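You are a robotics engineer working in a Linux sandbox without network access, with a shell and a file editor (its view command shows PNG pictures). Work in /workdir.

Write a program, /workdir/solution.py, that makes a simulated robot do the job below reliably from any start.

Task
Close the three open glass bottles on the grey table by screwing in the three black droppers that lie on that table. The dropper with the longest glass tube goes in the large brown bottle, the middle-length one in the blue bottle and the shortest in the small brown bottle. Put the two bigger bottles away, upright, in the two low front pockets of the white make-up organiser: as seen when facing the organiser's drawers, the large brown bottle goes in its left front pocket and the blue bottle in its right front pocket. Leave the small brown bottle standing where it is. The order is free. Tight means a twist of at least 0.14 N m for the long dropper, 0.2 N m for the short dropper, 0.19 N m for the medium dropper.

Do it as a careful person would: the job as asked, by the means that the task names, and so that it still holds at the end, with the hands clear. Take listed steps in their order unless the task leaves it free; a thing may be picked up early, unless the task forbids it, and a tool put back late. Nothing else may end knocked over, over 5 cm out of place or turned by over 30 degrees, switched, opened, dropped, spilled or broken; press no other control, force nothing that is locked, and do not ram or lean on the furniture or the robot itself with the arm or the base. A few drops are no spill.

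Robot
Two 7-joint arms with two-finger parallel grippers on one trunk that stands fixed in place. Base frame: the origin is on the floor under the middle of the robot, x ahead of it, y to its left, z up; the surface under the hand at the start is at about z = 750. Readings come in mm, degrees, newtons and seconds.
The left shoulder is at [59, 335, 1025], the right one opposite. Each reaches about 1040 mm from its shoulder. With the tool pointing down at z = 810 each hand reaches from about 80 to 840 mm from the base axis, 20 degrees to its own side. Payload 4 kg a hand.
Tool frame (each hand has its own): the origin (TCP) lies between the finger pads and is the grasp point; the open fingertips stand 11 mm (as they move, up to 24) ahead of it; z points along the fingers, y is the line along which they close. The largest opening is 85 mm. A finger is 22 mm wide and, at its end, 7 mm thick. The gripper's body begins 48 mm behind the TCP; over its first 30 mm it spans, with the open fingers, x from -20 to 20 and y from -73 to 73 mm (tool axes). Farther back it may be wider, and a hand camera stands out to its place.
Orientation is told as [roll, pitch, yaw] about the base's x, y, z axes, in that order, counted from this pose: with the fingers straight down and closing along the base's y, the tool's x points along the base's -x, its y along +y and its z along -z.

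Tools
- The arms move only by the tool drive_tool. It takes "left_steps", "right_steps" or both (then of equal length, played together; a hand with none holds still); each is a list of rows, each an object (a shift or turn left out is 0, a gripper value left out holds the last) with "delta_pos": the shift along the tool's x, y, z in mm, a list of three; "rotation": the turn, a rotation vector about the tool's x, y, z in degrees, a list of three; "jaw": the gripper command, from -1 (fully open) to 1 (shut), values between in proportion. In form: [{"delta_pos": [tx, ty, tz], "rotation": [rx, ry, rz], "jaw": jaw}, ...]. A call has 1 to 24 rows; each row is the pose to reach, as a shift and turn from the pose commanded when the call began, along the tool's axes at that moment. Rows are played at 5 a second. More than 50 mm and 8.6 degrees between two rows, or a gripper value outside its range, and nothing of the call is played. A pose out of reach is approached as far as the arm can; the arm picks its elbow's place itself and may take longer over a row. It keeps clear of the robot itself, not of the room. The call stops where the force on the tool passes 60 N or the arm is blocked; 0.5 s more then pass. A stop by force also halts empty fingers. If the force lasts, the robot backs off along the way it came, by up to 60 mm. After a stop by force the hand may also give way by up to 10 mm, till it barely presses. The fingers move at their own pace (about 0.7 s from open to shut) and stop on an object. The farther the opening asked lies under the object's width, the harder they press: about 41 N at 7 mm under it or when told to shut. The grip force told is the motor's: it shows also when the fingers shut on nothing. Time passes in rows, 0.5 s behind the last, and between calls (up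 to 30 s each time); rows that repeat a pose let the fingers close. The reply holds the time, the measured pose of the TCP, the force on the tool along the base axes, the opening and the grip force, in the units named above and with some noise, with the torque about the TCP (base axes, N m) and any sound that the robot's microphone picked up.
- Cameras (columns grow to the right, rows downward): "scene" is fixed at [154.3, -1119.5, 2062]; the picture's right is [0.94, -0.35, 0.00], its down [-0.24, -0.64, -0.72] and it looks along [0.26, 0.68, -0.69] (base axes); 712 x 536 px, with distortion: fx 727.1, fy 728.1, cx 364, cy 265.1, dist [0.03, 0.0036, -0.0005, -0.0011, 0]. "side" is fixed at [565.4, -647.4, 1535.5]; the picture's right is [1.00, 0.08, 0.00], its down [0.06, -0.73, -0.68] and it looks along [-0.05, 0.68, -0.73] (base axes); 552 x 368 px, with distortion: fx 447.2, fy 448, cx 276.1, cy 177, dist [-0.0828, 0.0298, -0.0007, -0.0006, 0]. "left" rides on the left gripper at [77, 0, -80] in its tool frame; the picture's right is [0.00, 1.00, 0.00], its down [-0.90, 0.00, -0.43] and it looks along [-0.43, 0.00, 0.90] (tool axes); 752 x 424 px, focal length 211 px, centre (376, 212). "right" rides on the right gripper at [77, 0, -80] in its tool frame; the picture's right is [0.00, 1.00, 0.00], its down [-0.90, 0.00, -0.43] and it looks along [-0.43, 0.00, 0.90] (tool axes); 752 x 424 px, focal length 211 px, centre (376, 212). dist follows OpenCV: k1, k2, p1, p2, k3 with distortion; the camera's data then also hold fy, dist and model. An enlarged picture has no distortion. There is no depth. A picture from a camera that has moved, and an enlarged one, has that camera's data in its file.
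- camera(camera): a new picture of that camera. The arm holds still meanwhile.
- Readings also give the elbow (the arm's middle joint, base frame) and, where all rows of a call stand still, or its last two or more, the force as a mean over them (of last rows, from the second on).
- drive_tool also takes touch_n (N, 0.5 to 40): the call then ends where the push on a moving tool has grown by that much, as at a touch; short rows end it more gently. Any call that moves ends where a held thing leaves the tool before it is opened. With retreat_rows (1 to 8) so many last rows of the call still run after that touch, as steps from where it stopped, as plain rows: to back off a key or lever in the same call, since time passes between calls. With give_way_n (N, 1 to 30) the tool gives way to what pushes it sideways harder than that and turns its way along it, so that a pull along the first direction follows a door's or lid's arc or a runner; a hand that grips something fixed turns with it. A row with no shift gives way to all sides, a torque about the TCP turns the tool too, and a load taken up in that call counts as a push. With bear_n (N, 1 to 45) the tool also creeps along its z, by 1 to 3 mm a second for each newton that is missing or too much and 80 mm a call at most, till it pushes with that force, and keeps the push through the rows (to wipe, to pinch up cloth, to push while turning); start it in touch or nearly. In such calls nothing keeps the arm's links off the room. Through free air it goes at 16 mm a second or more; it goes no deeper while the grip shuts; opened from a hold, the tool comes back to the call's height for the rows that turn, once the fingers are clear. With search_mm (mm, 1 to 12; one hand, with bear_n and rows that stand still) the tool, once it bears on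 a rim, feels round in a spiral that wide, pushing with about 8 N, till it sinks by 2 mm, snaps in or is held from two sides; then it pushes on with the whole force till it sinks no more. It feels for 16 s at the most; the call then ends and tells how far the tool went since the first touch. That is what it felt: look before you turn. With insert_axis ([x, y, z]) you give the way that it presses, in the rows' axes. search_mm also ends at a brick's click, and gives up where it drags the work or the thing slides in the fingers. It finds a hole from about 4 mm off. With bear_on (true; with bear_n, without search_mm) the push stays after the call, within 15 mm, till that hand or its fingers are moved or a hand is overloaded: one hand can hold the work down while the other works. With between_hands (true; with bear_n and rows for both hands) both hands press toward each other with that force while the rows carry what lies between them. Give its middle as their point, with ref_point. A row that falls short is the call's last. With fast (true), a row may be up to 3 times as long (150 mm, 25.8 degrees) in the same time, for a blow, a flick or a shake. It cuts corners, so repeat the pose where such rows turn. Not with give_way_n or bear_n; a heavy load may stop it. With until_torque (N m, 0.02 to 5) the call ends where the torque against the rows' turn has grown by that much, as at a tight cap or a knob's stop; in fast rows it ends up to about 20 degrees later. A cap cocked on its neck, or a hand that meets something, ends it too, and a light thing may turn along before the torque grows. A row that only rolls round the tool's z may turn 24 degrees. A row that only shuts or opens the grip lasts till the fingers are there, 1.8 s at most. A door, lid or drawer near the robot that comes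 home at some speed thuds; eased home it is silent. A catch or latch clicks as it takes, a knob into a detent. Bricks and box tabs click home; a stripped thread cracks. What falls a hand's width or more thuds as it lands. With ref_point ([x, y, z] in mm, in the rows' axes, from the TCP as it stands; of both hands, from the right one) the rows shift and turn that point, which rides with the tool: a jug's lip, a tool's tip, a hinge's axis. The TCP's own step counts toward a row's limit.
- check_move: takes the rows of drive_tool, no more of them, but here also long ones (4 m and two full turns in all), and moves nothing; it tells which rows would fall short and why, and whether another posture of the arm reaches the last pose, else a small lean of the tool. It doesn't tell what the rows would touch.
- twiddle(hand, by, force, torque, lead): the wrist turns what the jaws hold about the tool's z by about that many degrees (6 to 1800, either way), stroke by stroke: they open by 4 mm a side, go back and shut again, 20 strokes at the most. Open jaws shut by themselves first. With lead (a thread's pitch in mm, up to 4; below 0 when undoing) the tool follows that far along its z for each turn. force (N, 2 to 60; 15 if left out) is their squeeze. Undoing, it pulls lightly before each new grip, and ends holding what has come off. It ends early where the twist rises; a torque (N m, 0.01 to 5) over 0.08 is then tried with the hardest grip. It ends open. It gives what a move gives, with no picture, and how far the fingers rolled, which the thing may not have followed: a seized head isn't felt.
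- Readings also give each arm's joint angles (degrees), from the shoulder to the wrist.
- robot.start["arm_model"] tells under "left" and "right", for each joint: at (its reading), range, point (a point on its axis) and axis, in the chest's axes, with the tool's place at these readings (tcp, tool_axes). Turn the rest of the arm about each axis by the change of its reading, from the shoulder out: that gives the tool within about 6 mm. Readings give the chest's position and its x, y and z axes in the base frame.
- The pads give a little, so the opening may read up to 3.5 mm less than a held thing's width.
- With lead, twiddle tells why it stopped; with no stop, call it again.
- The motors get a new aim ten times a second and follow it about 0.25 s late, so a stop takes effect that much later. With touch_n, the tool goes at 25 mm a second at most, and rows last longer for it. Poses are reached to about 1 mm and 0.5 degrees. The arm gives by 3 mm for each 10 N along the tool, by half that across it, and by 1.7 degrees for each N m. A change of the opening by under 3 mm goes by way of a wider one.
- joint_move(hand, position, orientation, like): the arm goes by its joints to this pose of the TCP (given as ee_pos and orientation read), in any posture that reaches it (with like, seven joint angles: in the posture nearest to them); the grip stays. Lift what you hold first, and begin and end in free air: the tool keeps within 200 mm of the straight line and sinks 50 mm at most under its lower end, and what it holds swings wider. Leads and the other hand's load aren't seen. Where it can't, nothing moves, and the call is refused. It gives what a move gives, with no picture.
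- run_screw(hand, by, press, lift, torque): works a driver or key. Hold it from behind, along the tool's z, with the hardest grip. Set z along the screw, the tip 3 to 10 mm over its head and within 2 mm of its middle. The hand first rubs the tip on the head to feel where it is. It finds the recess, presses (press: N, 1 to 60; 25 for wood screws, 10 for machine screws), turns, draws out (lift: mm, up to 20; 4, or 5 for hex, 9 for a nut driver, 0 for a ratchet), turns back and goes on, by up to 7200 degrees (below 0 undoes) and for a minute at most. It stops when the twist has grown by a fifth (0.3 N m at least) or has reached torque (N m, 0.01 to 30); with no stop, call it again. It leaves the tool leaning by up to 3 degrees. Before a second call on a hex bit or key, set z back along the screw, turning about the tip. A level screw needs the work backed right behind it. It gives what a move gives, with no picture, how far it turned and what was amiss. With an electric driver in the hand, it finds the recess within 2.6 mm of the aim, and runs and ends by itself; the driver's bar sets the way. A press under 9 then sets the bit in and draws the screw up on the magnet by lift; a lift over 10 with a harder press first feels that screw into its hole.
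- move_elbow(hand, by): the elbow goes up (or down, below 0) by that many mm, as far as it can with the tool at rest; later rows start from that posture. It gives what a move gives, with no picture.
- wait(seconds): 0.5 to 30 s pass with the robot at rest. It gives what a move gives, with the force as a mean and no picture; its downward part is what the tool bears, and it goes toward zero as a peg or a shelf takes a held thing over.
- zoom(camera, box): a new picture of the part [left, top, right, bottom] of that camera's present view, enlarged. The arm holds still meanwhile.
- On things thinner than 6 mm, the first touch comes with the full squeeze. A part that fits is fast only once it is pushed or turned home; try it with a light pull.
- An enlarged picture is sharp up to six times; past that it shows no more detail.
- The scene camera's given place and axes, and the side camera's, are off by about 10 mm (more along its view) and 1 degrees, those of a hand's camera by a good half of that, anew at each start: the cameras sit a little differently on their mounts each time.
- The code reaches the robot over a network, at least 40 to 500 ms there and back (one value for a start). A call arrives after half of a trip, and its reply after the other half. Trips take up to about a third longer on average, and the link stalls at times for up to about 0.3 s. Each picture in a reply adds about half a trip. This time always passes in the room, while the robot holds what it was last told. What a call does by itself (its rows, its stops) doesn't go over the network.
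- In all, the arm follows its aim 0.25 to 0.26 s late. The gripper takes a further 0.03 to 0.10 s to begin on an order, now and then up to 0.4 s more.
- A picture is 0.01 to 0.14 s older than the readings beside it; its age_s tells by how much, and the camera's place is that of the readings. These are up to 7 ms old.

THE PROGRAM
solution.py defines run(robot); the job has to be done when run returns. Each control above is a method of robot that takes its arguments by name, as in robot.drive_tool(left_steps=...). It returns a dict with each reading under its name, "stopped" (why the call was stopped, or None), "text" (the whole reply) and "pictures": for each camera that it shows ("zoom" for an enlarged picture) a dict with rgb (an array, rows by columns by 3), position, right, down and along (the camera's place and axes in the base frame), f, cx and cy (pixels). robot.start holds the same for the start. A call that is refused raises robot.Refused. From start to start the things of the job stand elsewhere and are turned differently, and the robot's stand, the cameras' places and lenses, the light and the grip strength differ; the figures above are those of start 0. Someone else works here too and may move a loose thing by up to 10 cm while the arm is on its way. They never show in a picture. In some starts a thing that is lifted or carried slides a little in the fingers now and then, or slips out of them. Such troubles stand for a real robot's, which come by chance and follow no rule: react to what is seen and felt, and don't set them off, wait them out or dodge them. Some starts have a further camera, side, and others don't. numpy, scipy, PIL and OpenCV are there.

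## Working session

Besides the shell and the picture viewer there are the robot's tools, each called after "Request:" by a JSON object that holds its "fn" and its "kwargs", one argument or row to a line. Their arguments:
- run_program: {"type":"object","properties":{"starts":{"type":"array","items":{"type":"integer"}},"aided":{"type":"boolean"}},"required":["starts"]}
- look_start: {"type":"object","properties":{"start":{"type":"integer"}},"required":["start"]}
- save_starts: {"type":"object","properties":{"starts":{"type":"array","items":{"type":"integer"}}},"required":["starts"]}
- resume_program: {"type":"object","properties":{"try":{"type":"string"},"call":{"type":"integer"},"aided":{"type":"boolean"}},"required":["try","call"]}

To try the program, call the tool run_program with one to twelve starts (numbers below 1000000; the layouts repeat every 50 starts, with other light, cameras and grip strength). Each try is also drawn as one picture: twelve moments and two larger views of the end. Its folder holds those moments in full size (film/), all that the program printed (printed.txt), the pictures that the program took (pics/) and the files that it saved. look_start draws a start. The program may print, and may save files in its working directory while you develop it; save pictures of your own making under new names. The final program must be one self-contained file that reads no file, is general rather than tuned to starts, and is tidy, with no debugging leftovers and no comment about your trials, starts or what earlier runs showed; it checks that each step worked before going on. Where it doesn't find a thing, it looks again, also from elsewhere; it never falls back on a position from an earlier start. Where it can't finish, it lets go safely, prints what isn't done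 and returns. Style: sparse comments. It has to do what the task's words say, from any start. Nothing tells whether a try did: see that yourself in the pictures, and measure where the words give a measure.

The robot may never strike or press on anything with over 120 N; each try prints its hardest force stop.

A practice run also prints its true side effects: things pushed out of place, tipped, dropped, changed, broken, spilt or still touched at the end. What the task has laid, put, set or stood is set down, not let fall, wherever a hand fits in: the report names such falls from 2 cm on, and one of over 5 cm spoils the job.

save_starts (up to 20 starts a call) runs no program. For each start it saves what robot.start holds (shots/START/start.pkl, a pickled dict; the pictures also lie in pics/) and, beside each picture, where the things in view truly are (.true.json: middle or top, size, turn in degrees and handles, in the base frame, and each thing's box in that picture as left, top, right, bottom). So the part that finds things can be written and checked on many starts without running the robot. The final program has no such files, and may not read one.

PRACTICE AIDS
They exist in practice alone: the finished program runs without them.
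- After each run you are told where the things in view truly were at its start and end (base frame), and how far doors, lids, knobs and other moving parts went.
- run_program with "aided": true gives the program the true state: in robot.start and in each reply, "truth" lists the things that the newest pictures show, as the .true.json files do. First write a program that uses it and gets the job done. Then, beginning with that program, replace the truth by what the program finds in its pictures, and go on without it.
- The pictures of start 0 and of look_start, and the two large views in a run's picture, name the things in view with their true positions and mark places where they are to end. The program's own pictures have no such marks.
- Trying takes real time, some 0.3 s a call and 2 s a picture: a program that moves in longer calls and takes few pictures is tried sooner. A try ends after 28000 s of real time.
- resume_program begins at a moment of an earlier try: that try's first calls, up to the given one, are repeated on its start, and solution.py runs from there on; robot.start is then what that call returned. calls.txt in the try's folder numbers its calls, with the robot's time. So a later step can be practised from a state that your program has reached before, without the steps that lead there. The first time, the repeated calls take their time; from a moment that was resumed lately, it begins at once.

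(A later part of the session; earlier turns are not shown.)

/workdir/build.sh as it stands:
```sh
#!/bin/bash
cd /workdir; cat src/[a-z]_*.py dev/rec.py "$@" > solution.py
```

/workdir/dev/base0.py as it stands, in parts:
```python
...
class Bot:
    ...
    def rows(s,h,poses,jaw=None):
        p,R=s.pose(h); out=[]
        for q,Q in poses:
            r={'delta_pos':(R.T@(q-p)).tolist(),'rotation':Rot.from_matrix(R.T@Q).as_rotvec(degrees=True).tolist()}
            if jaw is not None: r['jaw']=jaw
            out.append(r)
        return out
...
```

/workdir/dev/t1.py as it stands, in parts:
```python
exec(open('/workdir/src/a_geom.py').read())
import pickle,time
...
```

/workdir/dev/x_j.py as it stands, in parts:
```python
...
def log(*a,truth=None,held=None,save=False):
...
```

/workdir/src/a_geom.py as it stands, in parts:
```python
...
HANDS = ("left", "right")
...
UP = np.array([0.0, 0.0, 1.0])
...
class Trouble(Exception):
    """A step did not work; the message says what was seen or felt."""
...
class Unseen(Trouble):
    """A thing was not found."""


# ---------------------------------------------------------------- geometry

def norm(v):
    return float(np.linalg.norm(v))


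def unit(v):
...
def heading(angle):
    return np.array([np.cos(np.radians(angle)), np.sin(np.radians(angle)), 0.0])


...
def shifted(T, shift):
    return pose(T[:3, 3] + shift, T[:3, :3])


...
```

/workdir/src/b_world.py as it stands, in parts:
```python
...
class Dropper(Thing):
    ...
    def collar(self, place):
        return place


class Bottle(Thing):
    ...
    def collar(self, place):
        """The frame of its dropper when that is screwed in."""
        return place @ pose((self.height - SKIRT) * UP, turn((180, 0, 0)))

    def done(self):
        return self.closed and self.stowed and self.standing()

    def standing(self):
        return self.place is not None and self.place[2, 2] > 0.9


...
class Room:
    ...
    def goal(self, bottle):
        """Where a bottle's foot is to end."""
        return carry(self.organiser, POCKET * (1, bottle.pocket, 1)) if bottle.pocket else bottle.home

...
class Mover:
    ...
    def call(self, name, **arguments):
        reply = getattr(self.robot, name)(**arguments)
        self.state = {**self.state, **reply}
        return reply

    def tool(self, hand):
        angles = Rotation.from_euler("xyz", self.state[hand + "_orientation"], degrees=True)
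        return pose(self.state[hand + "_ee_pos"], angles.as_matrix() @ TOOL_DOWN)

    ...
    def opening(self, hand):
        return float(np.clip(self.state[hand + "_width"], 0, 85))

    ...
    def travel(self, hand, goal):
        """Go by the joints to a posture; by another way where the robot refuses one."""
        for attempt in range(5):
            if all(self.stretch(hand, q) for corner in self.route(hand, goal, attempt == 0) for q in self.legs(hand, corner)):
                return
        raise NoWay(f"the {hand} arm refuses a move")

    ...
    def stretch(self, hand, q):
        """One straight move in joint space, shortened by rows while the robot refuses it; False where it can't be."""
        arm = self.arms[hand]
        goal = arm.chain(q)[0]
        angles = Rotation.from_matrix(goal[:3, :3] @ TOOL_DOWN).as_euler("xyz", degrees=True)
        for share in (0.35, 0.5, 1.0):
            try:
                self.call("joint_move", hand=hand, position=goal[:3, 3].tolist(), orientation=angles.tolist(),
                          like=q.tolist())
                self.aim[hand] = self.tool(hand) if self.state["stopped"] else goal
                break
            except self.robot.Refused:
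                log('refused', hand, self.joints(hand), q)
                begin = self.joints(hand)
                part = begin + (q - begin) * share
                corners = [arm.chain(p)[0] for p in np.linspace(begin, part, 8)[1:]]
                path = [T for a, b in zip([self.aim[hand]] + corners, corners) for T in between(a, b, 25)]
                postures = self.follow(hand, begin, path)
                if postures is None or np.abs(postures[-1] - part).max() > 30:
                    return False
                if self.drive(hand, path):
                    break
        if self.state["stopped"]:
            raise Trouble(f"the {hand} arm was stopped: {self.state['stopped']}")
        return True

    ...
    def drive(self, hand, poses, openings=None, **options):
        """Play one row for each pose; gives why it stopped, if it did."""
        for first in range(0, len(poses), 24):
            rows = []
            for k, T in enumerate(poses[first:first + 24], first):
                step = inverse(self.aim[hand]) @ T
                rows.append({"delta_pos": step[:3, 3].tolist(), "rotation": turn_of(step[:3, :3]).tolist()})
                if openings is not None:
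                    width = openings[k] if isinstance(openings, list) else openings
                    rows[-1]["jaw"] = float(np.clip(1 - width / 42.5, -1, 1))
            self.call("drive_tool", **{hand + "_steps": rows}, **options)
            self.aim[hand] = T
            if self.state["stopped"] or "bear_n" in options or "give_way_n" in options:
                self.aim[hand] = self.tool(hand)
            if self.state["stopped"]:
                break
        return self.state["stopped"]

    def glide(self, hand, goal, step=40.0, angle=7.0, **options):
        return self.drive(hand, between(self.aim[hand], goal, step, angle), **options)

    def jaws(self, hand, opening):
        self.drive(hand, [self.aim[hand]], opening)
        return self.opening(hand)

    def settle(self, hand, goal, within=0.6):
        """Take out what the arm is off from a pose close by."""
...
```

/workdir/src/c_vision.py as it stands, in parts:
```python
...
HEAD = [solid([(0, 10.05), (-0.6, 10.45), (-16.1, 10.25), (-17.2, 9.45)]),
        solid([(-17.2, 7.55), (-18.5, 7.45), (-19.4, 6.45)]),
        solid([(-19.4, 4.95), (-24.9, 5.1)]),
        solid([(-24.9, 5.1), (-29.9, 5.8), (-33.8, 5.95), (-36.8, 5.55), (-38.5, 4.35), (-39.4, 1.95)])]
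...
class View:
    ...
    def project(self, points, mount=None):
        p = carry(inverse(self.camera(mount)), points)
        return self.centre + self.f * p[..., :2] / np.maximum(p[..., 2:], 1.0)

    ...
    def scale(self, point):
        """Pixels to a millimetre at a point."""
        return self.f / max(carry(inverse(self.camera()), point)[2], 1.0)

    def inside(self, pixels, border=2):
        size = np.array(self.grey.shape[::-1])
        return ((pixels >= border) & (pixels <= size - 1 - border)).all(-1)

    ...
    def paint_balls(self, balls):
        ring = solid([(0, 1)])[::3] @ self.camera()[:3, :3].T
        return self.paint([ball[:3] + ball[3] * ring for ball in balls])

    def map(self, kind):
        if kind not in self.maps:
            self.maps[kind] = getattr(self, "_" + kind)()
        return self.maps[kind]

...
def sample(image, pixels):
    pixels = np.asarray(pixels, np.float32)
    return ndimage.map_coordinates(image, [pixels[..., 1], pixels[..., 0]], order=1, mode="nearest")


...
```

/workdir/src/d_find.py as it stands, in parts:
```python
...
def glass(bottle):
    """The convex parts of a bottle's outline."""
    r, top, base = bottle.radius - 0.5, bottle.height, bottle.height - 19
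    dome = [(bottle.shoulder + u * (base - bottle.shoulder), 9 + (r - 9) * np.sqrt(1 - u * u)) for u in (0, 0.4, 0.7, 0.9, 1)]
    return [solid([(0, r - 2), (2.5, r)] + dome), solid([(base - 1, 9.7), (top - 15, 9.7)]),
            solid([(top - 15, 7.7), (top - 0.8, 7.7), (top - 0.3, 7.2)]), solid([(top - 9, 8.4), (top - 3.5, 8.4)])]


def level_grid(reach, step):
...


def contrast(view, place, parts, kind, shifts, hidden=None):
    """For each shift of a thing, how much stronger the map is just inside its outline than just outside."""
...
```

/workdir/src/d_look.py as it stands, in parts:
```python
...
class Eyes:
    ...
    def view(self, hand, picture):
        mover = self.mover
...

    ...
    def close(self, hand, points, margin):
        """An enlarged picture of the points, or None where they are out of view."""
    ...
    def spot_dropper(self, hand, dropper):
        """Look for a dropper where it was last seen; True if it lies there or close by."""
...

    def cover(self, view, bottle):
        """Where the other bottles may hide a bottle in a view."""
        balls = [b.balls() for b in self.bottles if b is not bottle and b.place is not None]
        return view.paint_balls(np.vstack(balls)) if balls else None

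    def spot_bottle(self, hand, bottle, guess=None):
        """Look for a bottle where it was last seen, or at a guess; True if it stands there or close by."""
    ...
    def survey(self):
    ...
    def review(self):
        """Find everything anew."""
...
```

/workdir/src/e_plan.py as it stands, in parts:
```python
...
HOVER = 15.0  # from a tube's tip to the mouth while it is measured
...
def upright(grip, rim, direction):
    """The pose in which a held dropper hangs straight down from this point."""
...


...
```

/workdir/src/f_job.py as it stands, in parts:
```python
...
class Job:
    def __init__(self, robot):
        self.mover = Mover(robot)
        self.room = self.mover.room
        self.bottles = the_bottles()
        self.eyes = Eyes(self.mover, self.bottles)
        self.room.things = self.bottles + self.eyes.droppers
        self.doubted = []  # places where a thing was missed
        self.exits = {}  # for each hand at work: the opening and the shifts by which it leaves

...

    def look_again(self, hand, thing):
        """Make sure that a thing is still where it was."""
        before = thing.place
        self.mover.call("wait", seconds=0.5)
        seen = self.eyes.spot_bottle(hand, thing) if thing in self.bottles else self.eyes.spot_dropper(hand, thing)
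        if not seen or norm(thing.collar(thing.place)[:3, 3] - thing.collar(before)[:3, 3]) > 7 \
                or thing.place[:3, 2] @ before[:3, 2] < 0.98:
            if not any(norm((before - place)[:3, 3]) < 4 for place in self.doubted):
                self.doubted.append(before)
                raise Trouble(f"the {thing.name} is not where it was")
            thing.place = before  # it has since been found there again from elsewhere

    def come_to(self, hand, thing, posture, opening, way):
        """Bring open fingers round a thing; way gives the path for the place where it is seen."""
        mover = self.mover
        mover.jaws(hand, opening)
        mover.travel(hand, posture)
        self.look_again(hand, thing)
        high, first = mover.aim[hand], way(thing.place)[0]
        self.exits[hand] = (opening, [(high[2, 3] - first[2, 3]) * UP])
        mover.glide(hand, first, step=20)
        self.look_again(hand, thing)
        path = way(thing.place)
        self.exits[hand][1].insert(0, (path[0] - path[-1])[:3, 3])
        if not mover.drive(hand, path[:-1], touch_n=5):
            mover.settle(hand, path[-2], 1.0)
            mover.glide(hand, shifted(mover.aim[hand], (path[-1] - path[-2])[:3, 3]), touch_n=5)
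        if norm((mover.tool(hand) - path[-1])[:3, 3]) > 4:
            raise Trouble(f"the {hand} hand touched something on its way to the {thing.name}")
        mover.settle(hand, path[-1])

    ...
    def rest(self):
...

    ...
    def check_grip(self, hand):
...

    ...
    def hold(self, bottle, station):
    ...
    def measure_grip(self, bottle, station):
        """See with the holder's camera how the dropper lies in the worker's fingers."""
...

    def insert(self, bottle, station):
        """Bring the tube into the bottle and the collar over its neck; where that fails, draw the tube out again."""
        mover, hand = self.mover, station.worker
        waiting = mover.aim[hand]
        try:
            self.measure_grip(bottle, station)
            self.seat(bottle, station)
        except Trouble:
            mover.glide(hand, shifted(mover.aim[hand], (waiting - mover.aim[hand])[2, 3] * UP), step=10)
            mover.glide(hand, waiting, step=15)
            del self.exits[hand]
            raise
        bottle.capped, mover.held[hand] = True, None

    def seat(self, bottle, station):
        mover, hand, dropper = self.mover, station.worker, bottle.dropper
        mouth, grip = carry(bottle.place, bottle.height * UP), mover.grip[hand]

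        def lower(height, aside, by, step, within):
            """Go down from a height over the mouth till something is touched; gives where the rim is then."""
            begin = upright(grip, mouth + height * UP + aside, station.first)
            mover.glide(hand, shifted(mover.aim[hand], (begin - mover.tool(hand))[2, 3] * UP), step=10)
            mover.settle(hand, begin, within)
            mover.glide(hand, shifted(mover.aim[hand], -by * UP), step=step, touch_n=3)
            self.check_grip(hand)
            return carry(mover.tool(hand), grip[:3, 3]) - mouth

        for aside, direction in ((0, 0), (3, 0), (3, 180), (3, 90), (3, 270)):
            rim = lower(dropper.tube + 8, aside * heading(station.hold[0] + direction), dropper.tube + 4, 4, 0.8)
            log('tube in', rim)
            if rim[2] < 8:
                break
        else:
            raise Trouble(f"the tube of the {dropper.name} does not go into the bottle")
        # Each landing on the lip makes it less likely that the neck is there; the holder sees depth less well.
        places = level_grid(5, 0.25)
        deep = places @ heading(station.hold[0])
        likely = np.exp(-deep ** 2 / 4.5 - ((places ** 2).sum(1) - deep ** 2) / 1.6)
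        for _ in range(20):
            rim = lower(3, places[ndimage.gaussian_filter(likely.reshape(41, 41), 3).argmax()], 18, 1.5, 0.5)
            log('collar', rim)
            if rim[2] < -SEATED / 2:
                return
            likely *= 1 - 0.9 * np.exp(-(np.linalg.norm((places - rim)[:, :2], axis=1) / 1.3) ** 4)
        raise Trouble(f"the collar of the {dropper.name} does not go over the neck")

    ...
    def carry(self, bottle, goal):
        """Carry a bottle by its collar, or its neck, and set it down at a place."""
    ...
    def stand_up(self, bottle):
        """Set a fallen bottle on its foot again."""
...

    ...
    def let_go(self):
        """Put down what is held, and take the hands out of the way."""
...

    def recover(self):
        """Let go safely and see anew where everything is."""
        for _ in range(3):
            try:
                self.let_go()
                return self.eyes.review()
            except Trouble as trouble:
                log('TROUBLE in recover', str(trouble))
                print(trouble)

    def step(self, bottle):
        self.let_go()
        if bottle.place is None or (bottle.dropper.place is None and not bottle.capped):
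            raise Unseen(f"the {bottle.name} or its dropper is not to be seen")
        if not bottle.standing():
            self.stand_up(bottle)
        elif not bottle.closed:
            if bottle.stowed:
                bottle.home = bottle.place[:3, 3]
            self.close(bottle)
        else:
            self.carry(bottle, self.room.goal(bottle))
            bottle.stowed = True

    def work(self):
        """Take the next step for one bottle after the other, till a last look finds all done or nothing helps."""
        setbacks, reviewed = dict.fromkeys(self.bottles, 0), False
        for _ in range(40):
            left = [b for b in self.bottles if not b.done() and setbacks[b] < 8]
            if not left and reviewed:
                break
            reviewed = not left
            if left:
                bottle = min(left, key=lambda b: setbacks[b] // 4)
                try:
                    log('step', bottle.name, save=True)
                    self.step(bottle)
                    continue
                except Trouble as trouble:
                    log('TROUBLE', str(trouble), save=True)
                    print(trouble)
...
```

```bash
cd /workdir && cp -r src /tmp/src_ctx4 && cat dev/sub.py && python - <<'E'
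import re
def sub(f,a,b):
    s=open(f).read(); assert s.count(a)==1,(f,a,s.count(a)); open(f,'w').write(s.replace(a,b))
J='src/f_job.py'
s=open(J).read()
a=s.index('    def insert(self, bottle, station):'); b=s.index('        # Each landing on the lip')
s=s[:a]+'''    def insert(self, bottle, station):
        """Bring the tube into the bottle and the collar over its neck; where that fails, draw the tube out again."""
        mover, hand = self.mover, station.worker
        waiting = mover.aim[hand]
        try:
            self.enter(bottle, station)
            self.seat(bottle, station)
        except Trouble:
            mover.glide(hand, shifted(mover.aim[hand], (waiting - mover.aim[hand])[2, 3] * UP), step=10)
            mover.glide(hand, waiting, step=15)
            del self.exits[hand]
            raise
        bottle.capped, mover.held[hand] = True, None

    def lower(self, bottle, station, start, by, step, within):
        """Lower the dropper till it touches something; start and the result are its rim's offsets from the mouth."""
        mover, hand = self.mover, station.worker
        mouth, grip = carry(bottle.place, bottle.height * UP), mover.grip[hand]
        begin = upright(grip, mouth + start, station.first)
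        mover.glide(hand, shifted(mover.aim[hand], (begin - mover.tool(hand))[2, 3] * UP), step=10)
        mover.settle(hand, begin, within)
        mover.glide(hand, shifted(mover.aim[hand], -by * UP), step=step, touch_n=3)
        self.check_grip(hand)
        return carry(mover.tool(hand), grip[:3, 3]) - mouth

    def enter(self, bottle, station):
        """Bring the tube into the bottle; after a miss measure again, and at last feel round for the mouth."""
        mover, hand, tube = self.mover, station.worker, bottle.dropper.tube

        def goes_in(aside):
            height = self.lower(bottle, station, (tube + 8) * UP + aside, tube + 4, 4, 0.8)[2]
            log('tube in', height)
            if height > 8:
                mover.glide(hand, shifted(mover.aim[hand], (tube + HOVER - height) * UP), step=10)
            return height <= 8

        for _ in range(3):
            width = mover.opening(hand)
            self.measure_grip(bottle, station)
            if abs(mover.opening(hand) - width) < 0.25 and goes_in(0):
                return
        if not any(goes_in(3 * heading(station.hold[0] + direction)) for direction in (0, 180, 90, 270)):
            raise Trouble(f"the tube of the {bottle.dropper.name} does not go into the bottle")

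    def seat(self, bottle, station):
'''+s[b:]
s=s.replace('''            rim = lower(3, places[ndimage.gaussian_filter(likely.reshape(41, 41), 3).argmax()], 18, 1.5, 0.5)
''','''            aside = places[ndimage.gaussian_filter(likely.reshape(41, 41), 3).argmax()]
            rim = self.lower(bottle, station, 3 * UP + aside, 18, 1.5, 0.5)
''').replace('''raise Trouble(f"the collar of the {dropper.name} does not go over the neck")''','''raise Trouble(f"the collar of the {bottle.dropper.name} does not go over the neck")''')
a=s.index('    def look_again(self'); b=s.index('    def come_to(self')
s=s[:a]+'''    def miss(self, hand, thing, place):
        """A thing does not show at its place; that counts, unless a new search has found it there since."""
        sight = np.concatenate([place[:3, 3], self.mover.tool(hand)[:3, 3]])
        if not any(norm(sight - other) < 10 for other in self.missed):
            self.missed.append(sight)
            raise Trouble(f"the {thing.name} is not where it was")
        thing.place = place

    def look_again(self, hand, thing):
        """Make sure that a thing is still where it was."""
        before = thing.place
        self.mover.call("wait", seconds=0.5)
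        seen = self.eyes.spot_bottle(hand, thing) if thing in self.bottles else self.eyes.spot_dropper(hand, thing)
        if not seen or norm((thing.collar(thing.place) - thing.collar(before))[:3, 3]) > 7 \\
                or thing.place[:3, 2] @ before[:3, 2] < 0.98:
            self.miss(hand, thing, before)

'''+s[b:]
s=s.replace('''        self.doubted = []  # places where a thing was missed
''','''        self.missed = []  # places where a thing did not show, each with the place of the hand that looked
''')
s=s.replace('''        mover.travel(hand, posture)
        self.look_again(hand, thing)
        high, first''','''        mover.travel(hand, posture)
        for other in self.eyes.gone(hand, thing):
            self.miss(hand, other, other.place)
        self.look_again(hand, thing)
        high, first''')
a=s.index('    def recover(self):')
s=s[:a]+'''    def recover(self):
        """Let go safely and see anew where everything is."""
        self.let_go()
        self.eyes.review()

    def step(self, bottle):
        self.let_go()
        if bottle.place is None or (bottle.dropper.place is None and not bottle.capped):
            raise Unseen(f"the {bottle.name} or its dropper is not to be seen")
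        if not bottle.standing():
            self.stand_up(bottle)
        elif not bottle.closed:
            if bottle.stowed:
                bottle.home = bottle.place[:3, 3]
            self.close(bottle)
        else:
            self.carry(bottle, self.room.goal(bottle))
            bottle.stowed = True

    def work(self):
        """Take the next step for one bottle after the other, till a last look finds all done or nothing helps."""
        setbacks, reviewed = dict.fromkeys(self.bottles, 0), False
        for _ in range(40):
            left = [b for b in self.bottles if not b.done() and setbacks[b] < 8]
            if not left and reviewed:
                break
            reviewed = not left
            if left:
                bottle = min(left, key=lambda b: setbacks[b] // 4)
                try:
                    log('step', bottle.name, save=True)
                    self.step(bottle)
                    continue
                except FAULTS as fault:
                    log('TROUBLE', repr(fault), save=True)
                    print(f"Setback: {fault}")
                    setbacks[bottle] += 2 if isinstance(fault, NoWay) else 3 if isinstance(fault, Unseen) else 1
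            persist(self.recover)

    def begin(self):
        self.rest()
        for hand in HANDS:
            self.mover.jaws(hand, 10)
        self.eyes.survey()
        log('survey', self.eyes.mounts, self.room.table, self.room.organiser[:3, 3])

    def left_undone(self):
        for bottle in self.bottles:
            if not bottle.closed:
                yield f"the {bottle.name} is not closed"
            if not (bottle.stowed and bottle.standing()):
                yield f"the {bottle.name} was not seen standing in its place"
        yield from (f"the {hand} hand still holds the {thing.name}" for hand, thing in self.mover.held.items() if thing)

    def run(self):
        if persist(self.begin):
            self.work()
        persist(self.let_go)
        undone = "; ".join(self.left_undone())
        print(f"Not done: {undone}." if undone else "Done: all three bottles are closed and in their places.")


def persist(action):
    """Try something up to three times; True once it has worked."""
    for _ in range(3):
        try:
            action()
            return True
        except FAULTS as fault:
            log('TROUBLE in', action.__name__, repr(fault))
            print(f"Setback: {fault}")
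    return False


def run(robot):
    Job(robot).run()
'''
open(J,'w').write(s)
sub('src/a_geom.py','''    """A thing was not found."""
''','''    """A thing was not found."""


class Refusal(Trouble):
    """The robot refused a call."""


FAULTS = (Trouble, ValueError, IndexError, cv2.error)  # the latter where a fit breaks down on a poor picture
''')
sub('src/b_world.py','''        reply = getattr(self.robot, name)(**arguments)
''','''        try:
            reply = getattr(self.robot, name)(**arguments)
        except self.robot.Refused as refusal:
            raise Refusal(f"{name} was refused: {refusal}") from refusal
''')
sub('src/b_world.py','''            except self.robot.Refused:
''','''            except Refusal:
''')
sub('src/d_look.py','''    def cover(self, view, bottle):
        """Where the other bottles may hide a bottle in a view."""
        balls = [b.balls() for b in self.bottles if b is not bottle and b.place is not None]
        return view.paint_balls(np.vstack(balls)) if balls else None
''','''    def cover(self, view, thing):
        """Where bottles may hide another thing in a view."""
        return view.paint_balls([ball for b in self.bottles if b is not thing and b.place is not None for ball in b.balls()])

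    def gone(self, hand, apart):
        """The things on the table that should show plainly to a hand's camera, and do not."""
        wide = self.wide(hand)
        for thing in self.room.things:
            if thing is not apart and thing.place is not None and self.room.before(thing.place[:3, 3]):
                parts, kind = (glass(thing), thing.colour) if thing in self.bottles else (HEAD, "dark")
                pixels = wide.project(carry(thing.place, np.vstack(parts)))
                hidden = sample(wide.map("robot") | self.cover(wide, thing), pixels).mean()
                if wide.inside(pixels, 6).all() and hidden < 0.15 and wide.scale(thing.place[:3, 3]) > 0.6:
                    log('  near', thing.name, wide.scale(thing.place[:3, 3]) * 100, contrast(wide, thing.place, parts, kind, level_grid(3, 1.5)).max() * 100)
                    if contrast(wide, thing.place, parts, kind, level_grid(3, 1.5)).max() < 0.1:
                        yield thing
''')
E
grep -n "doubted\|bear_n\|give_way_n\|openings" src/*.py dev/x_j.py
```

```text
def sub(p,*pairs):
    s=open('/workdir/'+p).read()
    for a,b in pairs:
        assert a in s,(p,a)
        s=s.replace(a,b)
    open('/workdir/'+p,'w').write(s)
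src/b_world.py:318:    def drive(self, hand, poses, openings=None, **options):
src/b_world.py:325:                if openings is not None:
src/b_world.py:326:                    width = openings[k] if isinstance(openings, list) else openings
src/b_world.py:330:            if self.state["stopped"] or "bear_n" in options or "give_way_n" in options:
```

```bash
cd /workdir && python - <<'E'
exec(open('dev/sub.py').read())
sub('src/b_world.py',('def drive(self, hand, poses, openings=None, **options):','def drive(self, hand, poses, opening=None, **options):'),
('''            for k, T in enumerate(poses[first:first + 24], first):
''','''            for T in poses[first:first + 24]:
'''),
('''                if openings is not None:
                    width = openings[k] if isinstance(openings, list) else openings
                    rows[-1]["jaw"] = float(np.clip(1 - width / 42.5, -1, 1))
''','''                if opening is not None:
                    rows[-1]["jaw"] = float(np.clip(1 - opening / 42.5, -1, 1))
'''),
('''            self.aim[hand] = T
            if self.state["stopped"] or "bear_n" in options or "give_way_n" in options:
                self.aim[hand] = self.tool(hand)
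            if self.state["stopped"]:
''','''            self.aim[hand] = self.tool(hand) if self.state["stopped"] else T
            if self.state["stopped"]:
'''))
E
./build.sh dev/x_j.py && python -m pyflakes solution.py 2>&1 | head
```

```text
python3.13: No module named pyflakes
```

Request:
{"fn": "run_program", "kwargs": {
  "starts": [54,55,56,57,58,59,60,61,62,63],
  "aided": true
}}

```text
start 54: the program ran to its end; ended at 1111 s after 600 calls; force stops 0; side effects: none; picture: runs/028_start54/film.png
truly, at the start (base frame, mm): large dropper bottle middle [740.0, 11.0, 805.0], turned -3.0 degrees; lavender bottle middle [704.0, -199.0, 789.0], turned 51.0 degrees; slim dropper bottle middle [726.0, -112.0, 779.0], turned -20.0 degrees; organiser right front pocket top [859.0, -289.0, 757.0], turned -90.0 degrees; long dropper middle [546.0, 160.0, 758.0], turned -90.0 degrees; short dropper middle [584.0, 15.0, 761.0], turned 165.0 degrees; medium dropper middle [529.0, -180.0, 760.0], turned -90.0 degrees
truly, at the end (base frame, mm): large dropper bottle middle [861.0, -19.0, 812.0], turned -3.0 degrees; lavender bottle middle [861.0, -293.0, 796.0], turned 47.0 degrees; slim dropper bottle middle [727.0, -113.0, 779.0], turned -22.0 degrees; organiser left front pocket top [859.0, -20.0, 757.0], turned -90.0 degrees; organiser right front pocket top [859.0, -289.0, 757.0], turned -90.0 degrees
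truly, parts that move: organiser lid turns from 0 (shut) to 67 (open) degrees: -0 at the start, -0 to -0 on the way, -0 at the end; organiser top drawer slides from 0 (shut) to 140 (open) mm: 0 at the start, 0 to 0 on the way, 0 at the end; swivel mirror turns from 0 (shut) to 180 (open) degrees: 124.1 at the start, 124.1 to 124.2 on the way, 124.2 at the end; organiser bottom drawer slides from 0 (shut) to 140 (open) mm: 0 at the start, 0 to 0 on the way, 0 at the end; oil pump slides from 0 (shut) to 15 (open) mm: -0 at the start, -0 to -0 on the way, -0 at the end
600 1111s END [(True, np.True_), (True, np.True_), (True, True)]

start 55: the program ran to its end; ended at 886 s after 525 calls; force stops 0; side effects: none; picture: runs/028_start55/film.png
truly, at the start (base frame, mm): large dropper bottle middle [672.0, 110.0, 805.0], turned 93.0 degrees; lavender bottle middle [654.0, -39.0, 789.0], turned 44.0 degrees; slim dropper bottle middle [694.0, 57.0, 779.0], turned -3.0 degrees; organiser left front pocket top [809.0, 172.0, 757.0], turned -90.0 degrees; organiser right front pocket top [809.0, -97.0, 757.0], turned -90.0 degrees; long dropper middle [496.0, 160.0, 758.0], turned -90.0 degrees; medium dropper middle [479.0, -180.0, 760.0], turned -90.0 degrees; short dropper middle [534.0, 15.0, 761.0], turned 165.0 degrees; perfume cap middle [814.0, 54.0, 909.0], turned -82.0 degrees; perfume bottle middle [814.0, 54.0, 861.0], turned -82.0 degrees
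truly, at the end (base frame, mm): large dropper bottle middle [811.0, 176.0, 812.0], turned 92.0 degrees; lavender bottle middle [812.0, -98.0, 796.0], turned 44.0 degrees; slim dropper bottle middle [694.0, 57.0, 779.0], turned -4.0 degrees; organiser left front pocket top [809.0, 172.0, 757.0], turned -90.0 degrees; organiser right front pocket top [809.0, -97.0, 757.0], turned -90.0 degrees; glass stirring rod middle [565.0, -700.0, 753.0], turned -82.0 degrees
truly, parts that move: organiser lid turns from 0 (shut) to 67 (open) degrees: -0 at the start, -0 to -0 on the way, -0 at the end; organiser top drawer slides from 0 (shut) to 140 (open) mm: 0 at the start, 0 to 0 on the way, 0 at the end; swivel mirror turns from 0 (shut) to 180 (open) degrees: 124.1 at the start, 124.1 to 124.2 on the way, 124.2 at the end; organiser bottom drawer slides from 0 (shut) to 140 (open) mm: 0 at the start, 0 to 0 on the way, 0 at the end; oil pump slides from 0 (shut) to 15 (open) mm: -0 at the start, -0 to -0 on the way, -0 at the end
525 886s END [(True, np.True_), (True, np.True_), (True, True)]

start 56: the program ran to its end; ended at 886 s after 536 calls; force stops 0; side effects: none; picture: runs/028_start56/film.png
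truly, at the start (base frame, mm): large dropper bottle middle [731.0, 102.0, 805.0], turned 55.0 degrees; lavender bottle middle [690.0, -163.0, 789.0], turned 25.0 degrees; slim dropper bottle middle [711.0, -54.0, 779.0], turned -33.0 degrees; long dropper middle [546.0, 210.0, 758.0], turned -90.0 degrees; short dropper middle [584.0, 65.0, 761.0], turned 165.0 degrees; medium dropper middle [530.0, -130.0, 760.0], turned -90.0 degrees; perfume cap middle [863.0, -64.0, 909.0], turned -82.0 degrees; perfume bottle middle [863.0, -64.0, 861.0], turned -82.0 degrees
truly, at the end (base frame, mm): large dropper bottle middle [858.0, 57.0, 812.0], turned 54.0 degrees; lavender bottle middle [858.0, -217.0, 796.0], turned 26.0 degrees; slim dropper bottle middle [711.0, -55.0, 779.0], turned -33.0 degrees; organiser right front pocket top [859.0, -215.0, 757.0], turned -90.0 degrees; glass stirring rod middle [615.0, -650.0, 753.0], turned -82.0 degrees
truly, parts that move: organiser lid turns from 0 (shut) to 67 (open) degrees: -0 at the start, -0 to -0 on the way, -0 at the end; organiser top drawer slides from 0 (shut) to 140 (open) mm: 0 at the start, 0 to 0 on the way, 0 at the end; swivel mirror turns from 0 (shut) to 180 (open) degrees: 124.1 at the start, 124.1 to 124.2 on the way, 124.2 at the end; organiser bottom drawer slides from 0 (shut) to 140 (open) mm: 0 at the start, 0 to 0 on the way, 0 at the end
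536 886s END [(True, np.True_), (True, np.True_), (True, True)]

start 57: the program ran to its end; ended at 1054 s after 610 calls; force stops 0; side effects: none; picture: runs/028_start57/film.png
truly, at the start (base frame, mm): large dropper bottle middle [734.0, 79.0, 805.0], turned -77.0 degrees; lavender bottle middle [709.0, -128.0, 789.0], turned 126.0 degrees; slim dropper bottle middle [726.0, 12.0, 779.0], turned -20.0 degrees; organiser left front pocket top [859.0, 105.0, 757.0], turned -90.0 degrees; organiser right front pocket top [859.0, -164.0, 757.0], turned -90.0 degrees; long dropper middle [546.0, 110.0, 758.0], turned -90.0 degrees; short dropper middle [584.0, -35.0, 761.0], turned 165.0 degrees; medium dropper middle [529.0, -230.0, 760.0], turned -90.0 degrees; perfume cap middle [863.0, -13.0, 909.0], turned -82.0 degrees; perfume bottle middle [863.0, -13.0, 861.0], turned -82.0 degrees; organiser lid middle [893.0, -29.0, 870.0], turned to -0.0 degrees (shut 0.0, open 67.0)
truly, at the end (base frame, mm): large dropper bottle middle [859.0, 108.0, 812.0], turned -78.0 degrees; lavender bottle middle [859.0, -165.0, 796.0], turned 125.0 degrees; slim dropper bottle middle [728.0, 10.0, 779.0], turned -25.0 degrees; organiser left front pocket top [859.0, 105.0, 757.0], turned -90.0 degrees; organiser right front pocket top [859.0, -164.0, 757.0], turned -90.0 degrees
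truly, parts that move: organiser lid turns from 0 (shut) to 67 (open) degrees: -0 at the start, -0 to -0 on the way, -0 at the end; organiser top drawer slides from 0 (shut) to 140 (open) mm: 0 at the start, 0 to 0 on the way, 0 at the end; swivel mirror turns from 0 (shut) to 180 (open) degrees: 124.1 at the start, 124.1 to 124.2 on the way, 124.2 at the end; organiser bottom drawer slides from 0 (shut) to 140 (open) mm: 0 at the start, 0 to 0 on the way, 0 at the end; oil pump slides from 0 (shut) to 15 (open) mm: -0 at the start, -0 to -0 on the way, -0 at the end
610 1054s END [(True, np.True_), (True, np.True_), (True, True)]

start 58: the program ran to its end; ended at 1069 s after 591 calls; force stops 0; side effects: none; picture: runs/028_start58/film.png
truly, at the start (base frame, mm): large dropper bottle middle [659.0, 258.0, 805.0], turned 49.0 degrees; lavender bottle middle [630.0, 11.0, 789.0], turned -90.0 degrees; slim dropper bottle middle [665.0, 179.0, 779.0], turned -168.0 degrees; organiser right front pocket top [809.0, -5.0, 757.0], turned -90.0 degrees; medium dropper middle [480.0, -130.0, 760.0], turned -90.0 degrees; long dropper middle [496.0, 210.0, 758.0], turned -90.0 degrees; short dropper middle [534.0, 65.0, 761.0], turned 165.0 degrees; perfume cap middle [814.0, 146.0, 909.0], turned -82.0 degrees; perfume bottle middle [814.0, 146.0, 861.0], turned -82.0 degrees
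truly, at the end (base frame, mm): large dropper bottle middle [808.0, 269.0, 812.0], turned 49.0 degrees; lavender bottle middle [810.0, -5.0, 796.0], turned -92.0 degrees; slim dropper bottle middle [666.0, 180.0, 779.0], turned -174.0 degrees; glass stirring rod middle [565.0, -650.0, 753.0], turned -82.0 degrees
truly, parts that move: organiser lid turns from 0 (shut) to 67 (open) degrees: -0 at the start, -0 to -0 on the way, -0 at the end; organiser top drawer slides from 0 (shut) to 140 (open) mm: 0 at the start, 0 to 0 on the way, 0 at the end; swivel mirror turns from 0 (shut) to 180 (open) degrees: 124.1 at the start, 124.1 to 124.2 on the way, 124.2 at the end; organiser bottom drawer slides from 0 (shut) to 140 (open) mm: 0 at the start, 0 to 0 on the way, 0 at the end; oil pump slides from 0 (shut) to 15 (open) mm: -0 at the start, -0 to -0 on the way, -0 at the end
591 1069s END [(True, np.True_), (True, np.True_), (True, True)]

start 59: the program ran to its end; ended at 1114 s after 612 calls; force stops 0; side effects: none; picture: runs/028_start59/film.png
truly, at the start (base frame, mm): large dropper bottle middle [704.0, 3.0, 805.0], turned -46.0 degrees; lavender bottle middle [671.0, -155.0, 789.0], turned -51.0 degrees; slim dropper bottle middle [711.0, -75.0, 779.0], turned -50.0 degrees; organiser right front pocket top [859.0, -240.0, 757.0], turned -90.0 degrees; long dropper middle [546.0, 160.0, 758.0], turned -90.0 degrees; short dropper middle [584.0, 15.0, 761.0], turned 165.0 degrees; medium dropper middle [529.0, -180.0, 760.0], turned -90.0 degrees
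truly, at the end (base frame, mm): large dropper bottle middle [859.0, 33.0, 812.0], turned -47.0 degrees; lavender bottle middle [858.0, -241.0, 796.0], turned -56.0 degrees; slim dropper bottle middle [712.0, -76.0, 779.0], turned -54.0 degrees; organiser right front pocket top [859.0, -240.0, 757.0], turned -90.0 degrees
truly, parts that move: organiser lid turns from 0 (shut) to 67 (open) degrees: -0 at the start, -0 to -0 on the way, -0 at the end; organiser top drawer slides from 0 (shut) to 140 (open) mm: 0 at the start, 0 to 0 on the way, 0 at the end; swivel mirror turns from 0 (shut) to 180 (open) degrees: 124.1 at the start, 124.1 to 124.2 on the way, 124.2 at the end; organiser bottom drawer slides from 0 (shut) to 140 (open) mm: 0 at the start, 0 to 0 on the way, 0 at the end; oil pump slides from 0 (shut) to 15 (open) mm: -0 at the start, -0 to -0 on the way, -0 at the end
402 730s TROUBLE Trouble('the blue bottle slid or met something, and was set down on the way')
612 1114s END [(True, np.True_), (True, np.True_), (True, True)]

start 60: the program ran to its end; ended at 959 s after 565 calls; force stops 0; side effects: none; picture: runs/028_start60/film.png
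truly, at the start (base frame, mm): large dropper bottle middle [722.0, 268.0, 805.0], turned -70.0 degrees; lavender bottle middle [661.0, -22.0, 789.0], turned 155.0 degrees; slim dropper bottle middle [704.0, 131.0, 779.0], turned 0.0 degrees; organiser left front pocket top [859.0, 238.0, 757.0], turned -90.0 degrees; organiser right front pocket top [859.0, -31.0, 757.0], turned -90.0 degrees; medium dropper middle [530.0, -130.0, 760.0], turned -90.0 degrees; long dropper middle [546.0, 210.0, 758.0], turned -90.0 degrees; short dropper middle [584.0, 65.0, 761.0], turned 165.0 degrees; perfume cap middle [864.0, 120.0, 909.0], turned -82.0 degrees
truly, at the end (base frame, mm): large dropper bottle middle [861.0, 242.0, 812.0], turned -71.0 degrees; lavender bottle middle [860.0, -31.0, 796.0], turned 154.0 degrees; slim dropper bottle middle [704.0, 132.0, 779.0], turned 1.0 degrees; organiser left front pocket top [859.0, 238.0, 757.0], turned -90.0 degrees; organiser right front pocket top [859.0, -31.0, 757.0], turned -90.0 degrees; glass stirring rod middle [615.0, -650.0, 753.0], turned -82.0 degrees
truly, parts that move: organiser lid turns from 0 (shut) to 67 (open) degrees: -0 at the start, -0 to -0 on the way, -0 at the end; organiser top drawer slides from 0 (shut) to 140 (open) mm: 0 at the start, 0 to 0 on the way, 0 at the end; swivel mirror turns from 0 (shut) to 180 (open) degrees: 124.1 at the start, 124.1 to 124.2 on the way, 124.2 at the end; organiser bottom drawer slides from 0 (shut) to 140 (open) mm: 0 at the start, 0 to 0 on the way, 0 at the end; oil pump slides from 0 (shut) to 15 (open) mm: -0 at the start, -0 to -0 on the way, -0 at the end
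564 958s END [(True, np.True_), (True, np.True_), (True, True)]

start 61: the program ran to its end; ended at 869 s after 503 calls; force stops 0; side effects: none; picture: runs/028_start61/film.png
truly, at the start (base frame, mm): large dropper bottle middle [707.0, 165.0, 805.0], turned 18.0 degrees; lavender bottle middle [670.0, -96.0, 789.0], turned 56.0 degrees; slim dropper bottle middle [705.0, 60.0, 779.0], turned -20.0 degrees; organiser right front pocket top [837.0, -116.0, 757.0], turned -90.0 degrees; medium dropper middle [580.0, -130.0, 760.0], turned -90.0 degrees; long dropper middle [596.0, 210.0, 758.0], turned -90.0 degrees
truly, at the end (base frame, mm): large dropper bottle middle [837.0, 155.0, 812.0], turned 18.0 degrees; lavender bottle middle [836.0, -117.0, 796.0], turned 55.0 degrees; slim dropper bottle middle [706.0, 60.0, 779.0], turned -24.0 degrees; organiser right front pocket top [837.0, -116.0, 757.0], turned -90.0 degrees
truly, parts that move: organiser lid turns from 0 (shut) to 67 (open) degrees: -0 at the start, -0 to -0 on the way, -0 at the end; organiser top drawer slides from 0 (shut) to 140 (open) mm: 0 at the start, 0 to 0 on the way, 0 at the end; swivel mirror turns from 0 (shut) to 180 (open) degrees: 124.1 at the start, 124.1 to 124.2 on the way, 124.2 at the end; organiser bottom drawer slides from 0 (shut) to 140 (open) mm: 0 at the start, 0 to 0 on the way, 0 at the end
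503 869s END [(True, np.True_), (True, np.True_), (True, True)]

start 62: the program ran to its end; ended at 861 s after 501 calls; force stops 0; side effects: none; picture: runs/028_start62/film.png
truly, at the start (base frame, mm): large dropper bottle middle [709.0, 136.0, 805.0], turned -37.0 degrees; lavender bottle middle [666.0, -112.0, 789.0], turned -57.0 degrees; slim dropper bottle middle [709.0, 13.0, 779.0], turned -92.0 degrees; organiser right front pocket top [859.0, -146.0, 757.0], turned -90.0 degrees; long dropper middle [546.0, 110.0, 758.0], turned -90.0 degrees; medium dropper middle [530.0, -230.0, 760.0], turned -90.0 degrees; short dropper middle [584.0, -35.0, 761.0], turned 165.0 degrees
truly, at the end (base frame, mm): large dropper bottle middle [860.0, 126.0, 812.0], turned -37.0 degrees; lavender bottle middle [860.0, -147.0, 796.0], turned -59.0 degrees; slim dropper bottle middle [710.0, 13.0, 779.0], turned -92.0 degrees; organiser left front pocket top [859.0, 123.0, 757.0], turned -90.0 degrees; organiser right front pocket top [859.0, -145.0, 757.0], turned -90.0 degrees
truly, parts that move: organiser lid turns from 0 (shut) to 67 (open) degrees: -0 at the start, -0 to -0 on the way, -0 at the end; organiser top drawer slides from 0 (shut) to 140 (open) mm: 0 at the start, 0 to 0 on the way, 0 at the end; swivel mirror turns from 0 (shut) to 180 (open) degrees: 124.1 at the start, 124.1 to 124.2 on the way, 124.2 at the end; organiser bottom drawer slides from 0 (shut) to 140 (open) mm: 0 at the start, 0 to 0 on the way, 0 at the end; oil pump slides from 0 (shut) to 15 (open) mm: -0 at the start, -0 to -0 on the way, -0 at the end
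501 861s END [(True, np.True_), (True, np.True_), (True, True)]

start 63: the program ran to its end; ended at 1020 s after 625 calls; force stops 0; side effects: none; picture: runs/028_start63/film.png
truly, at the start (base frame, mm): large dropper bottle middle [662.0, 24.0, 805.0], turned -175.0 degrees; lavender bottle middle [618.0, -199.0, 789.0], turned 108.0 degrees; slim dropper bottle middle [676.0, -118.0, 779.0], turned -20.0 degrees; organiser right front pocket top [809.0, -294.0, 757.0], turned -90.0 degrees; long dropper middle [496.0, 160.0, 758.0], turned -90.0 degrees; short dropper middle [534.0, 15.0, 761.0], turned 165.0 degrees; medium dropper middle [479.0, -180.0, 760.0], turned -90.0 degrees; perfume cap middle [813.0, -143.0, 909.0], turned -82.0 degrees; perfume bottle middle [813.0, -143.0, 861.0], turned -82.0 degrees; organiser lid middle [843.0, -159.0, 870.0], turned to -0.0 degrees (shut 0.0, open 67.0)
truly, at the end (base frame, mm): large dropper bottle middle [810.0, -21.0, 812.0], turned -176.0 degrees; lavender bottle middle [809.0, -295.0, 796.0], turned 107.0 degrees; slim dropper bottle middle [676.0, -117.0, 779.0], turned -24.0 degrees; organiser right front pocket top [809.0, -294.0, 757.0], turned -90.0 degrees; glass stirring rod middle [565.0, -700.0, 753.0], turned -82.0 degrees
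truly, parts that move: organiser lid turns from 0 (shut) to 67 (open) degrees: -0 at the start, -0 to -0 on the way, -0 at the end; swivel mirror turns from 0 (shut) to 180 (open) degrees: 124.1 at the start, 124.1 to 124.2 on the way, 124.2 at the end; organiser top drawer slides from 0 (shut) to 140 (open) mm: 0 at the start, 0 to 0 on the way, 0 at the end; organiser bottom drawer slides from 0 (shut) to 140 (open) mm: 0 at the start, 0 to 0 on the way, 0 at the end; oil pump slides from 0 (shut) to 15 (open) mm: -0 at the start, -0 to -0 on the way, -0 at the end
625 1020s END [(True, np.True_), (True, np.True_), (True, True)]
```

```bash
cd /workdir && grep -h ' near ' runs/028_*/log.txt | awk '{n=$4" "$5; s=$NF; c[n]++; if(!(n in m)||s<m[n])m[n]=s; t[n]+=s} END{for(k in c)print k,c[k],"min",m[k],"mean",t[k]/c[k]}'; grep -h ' near ' runs/028_*/log.txt | sort -k1,1 -t$'\t' | awk '{print $NF,$0}' | sort -n | head -5; for s in 54 55 56 57 58 59 60 61 62 63; do echo $s collar $(grep -c ' collar ' runs/028_start$s/log.txt) tube $(grep -c 'tube in' runs/028_start$s/log.txt) grip $(grep -c ' grip ' runs/028_start$s/log.txt) near $(grep -c ' near ' runs/028_start$s/log.txt); grep ' twist ' runs/028_start$s/log.txt | cut -c1-170; done
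```

```text
large brown 1 min 78.0 mean 78
blue bottle 31 min 38.6 mean 57.6323
short dropper 28 min 47.4 mean 72.4714
medium dropper 8 min 65.9 mean 71.9375
small brown 42 min 45.0 mean 64.3024
38.6 225 396s   near blue bottle 68.9 38.6
40.4 269 500s   near blue bottle 62.7 40.4
45.0 261 455s   near small brown bottle 66.9 45.0
45.3 232 462s   near blue bottle 67.1 45.3
45.9 108 225s   near small brown bottle 77.8 45.9
54 collar 3 tube 3 grip 4 near 12
218 414s twist [13.4 15.4 18.9 22.9 21.8 24.5] |T218 [738.0, 10.0, 823.0] y68.0 t0
419 759s twist [19.6 20.8 18.7 24.8 24.8 27.8 27.1 30.9] |T419 [706.0, -200.0, 807.0] y-6.0 t1
574 1047s twist [23.1 23.8 24.9 30.2] |T574 [727.0, -113.0, 796.0] y-85.0 t0
55 collar 3 tube 3 grip 3 near 10
194 313s twist [26.7] |T194 [672.0, 111.0, 823.0] y89.0 t0
346 561s twist [26.7 29.3] |T346 [656.0, -40.0, 807.0] y-15.0 t0
503 822s twist [23.6 21.6 22.6 26.5 27.6 30.4] |T503 [694.0, 57.0, 796.0] y-82.0 t0
56 collar 4 tube 3 grip 3 near 12
207 337s twist [21.8 22.  28.5] |T207 [729.0, 102.0, 823.0] y88.0 t0
353 575s twist [32.9] |T353 [689.0, -163.0, 807.0] y105.0 t0
518 833s twist [19.7 19.3 23.3 26.1 22.3 27.1 29.9 31.9] |T518 [711.0, -56.0, 796.0] y-101.0 t0
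57 collar 3 tube 3 grip 4 near 9
180 344s twist [25.] |T180 [733.0, 79.0, 823.0] y82.0 t0
374 657s twist [21.9 22.9 17.8 22.1 20.3 19.   6.2 12.9 17.1 22.7 22.5 23.7 30.3] |T374 [710.0, -129.0, 807.0] y-16.0 t1
592 1001s twist [15.3 14.5 23.7 23.1 26.1 23.4 28.3 29.2 22.8 26.5 28.1 23.5 23.9 23.5 13.3 17.9 19.6 20.9 25.8 31.9] |T592 [728.0, 11.0, 796.0] y-91.0 t0
58 collar 5 tube 3 grip 3 near 8
225 408s twist [23.8 26.1] |T225 [658.0, 258.0, 823.0] y87.0 t0
392 690s twist [27.4 29. ] |T392 [630.0, 11.0, 807.0] y-19.0 t0
572 1013s twist [19.9 22.1 23.5 26.3 29.4 28.6 31.8] |T572 [666.0, 180.0, 797.0] y-100.0 t1
59 collar 3 tube 3 grip 3 near 16
190 374s twist [23.1 26. ] |T190 [703.0, 4.0, 823.0] y89.0 t0
375 677s twist [16.  17.8 21.  22.2 23.2 25.7 25.4 27.5 26.7 29.7] |T375 [672.0, -156.0, 807.0] y-43.0 t0
594 1059s twist [18.4 22.8 21.8 24.  26.6 24.7 27.4 28.  31.3] |T594 [712.0, -76.0, 796.0] y-103.0 t0
60 collar 4 tube 3 grip 3 near 10
217 353s twist [21.9 22.8 23.4 32.8] |T217 [721.0, 269.0, 823.0] y69.0 t0
387 620s twist [24.8 26.8 27.5 26.1 30.5] |T387 [662.0, -22.0, 807.0] y-27.0 t0
545 902s twist [27.4 25.1 29.2 31.2] |T545 [705.0, 133.0, 797.0] y-96.0 t0
61 collar 3 tube 3 grip 3 near 12
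188 338s twist [26.4] |T188 [707.0, 165.0, 823.0] y90.0 t0
330 573s twist [32.1] |T330 [670.0, -96.0, 807.0] y93.0 t0
485 817s twist [14.2 18.2 21.3 21.9 25.4 27.7 30.4] |T485 [706.0, 59.0, 796.0] y-89.0 t0
62 collar 3 tube 3 grip 3 near 8
185 318s twist [28.5] |T185 [709.0, 136.0, 823.0] y93.0 t0
332 559s twist [27.  29.2] |T332 [667.0, -113.0, 807.0] y-14.0 t0
483 810s twist [27.6 28.4 28.2 31.9] |T483 [710.0, 13.0, 797.0] y-93.0 t0
63 collar 8 tube 3 grip 3 near 13
199 335s twist [23.9 25.1] |T199 [661.0, 24.0, 823.0] y88.0 t0
388 629s twist [26.8 26.  23.6 21.6 22.6 21.8 14.5 13.7 14.3 21.7 26.2 28.  27.9 32.4] |T388 [620.0, -199.0, 807.0] y-27.0 t0
584 935s twist [20.1 22.7 25.9 24.9 27.9 27.9 28.7 32.5] |T584 [676.0, -117.0, 796.0] y-91.0 t0
```

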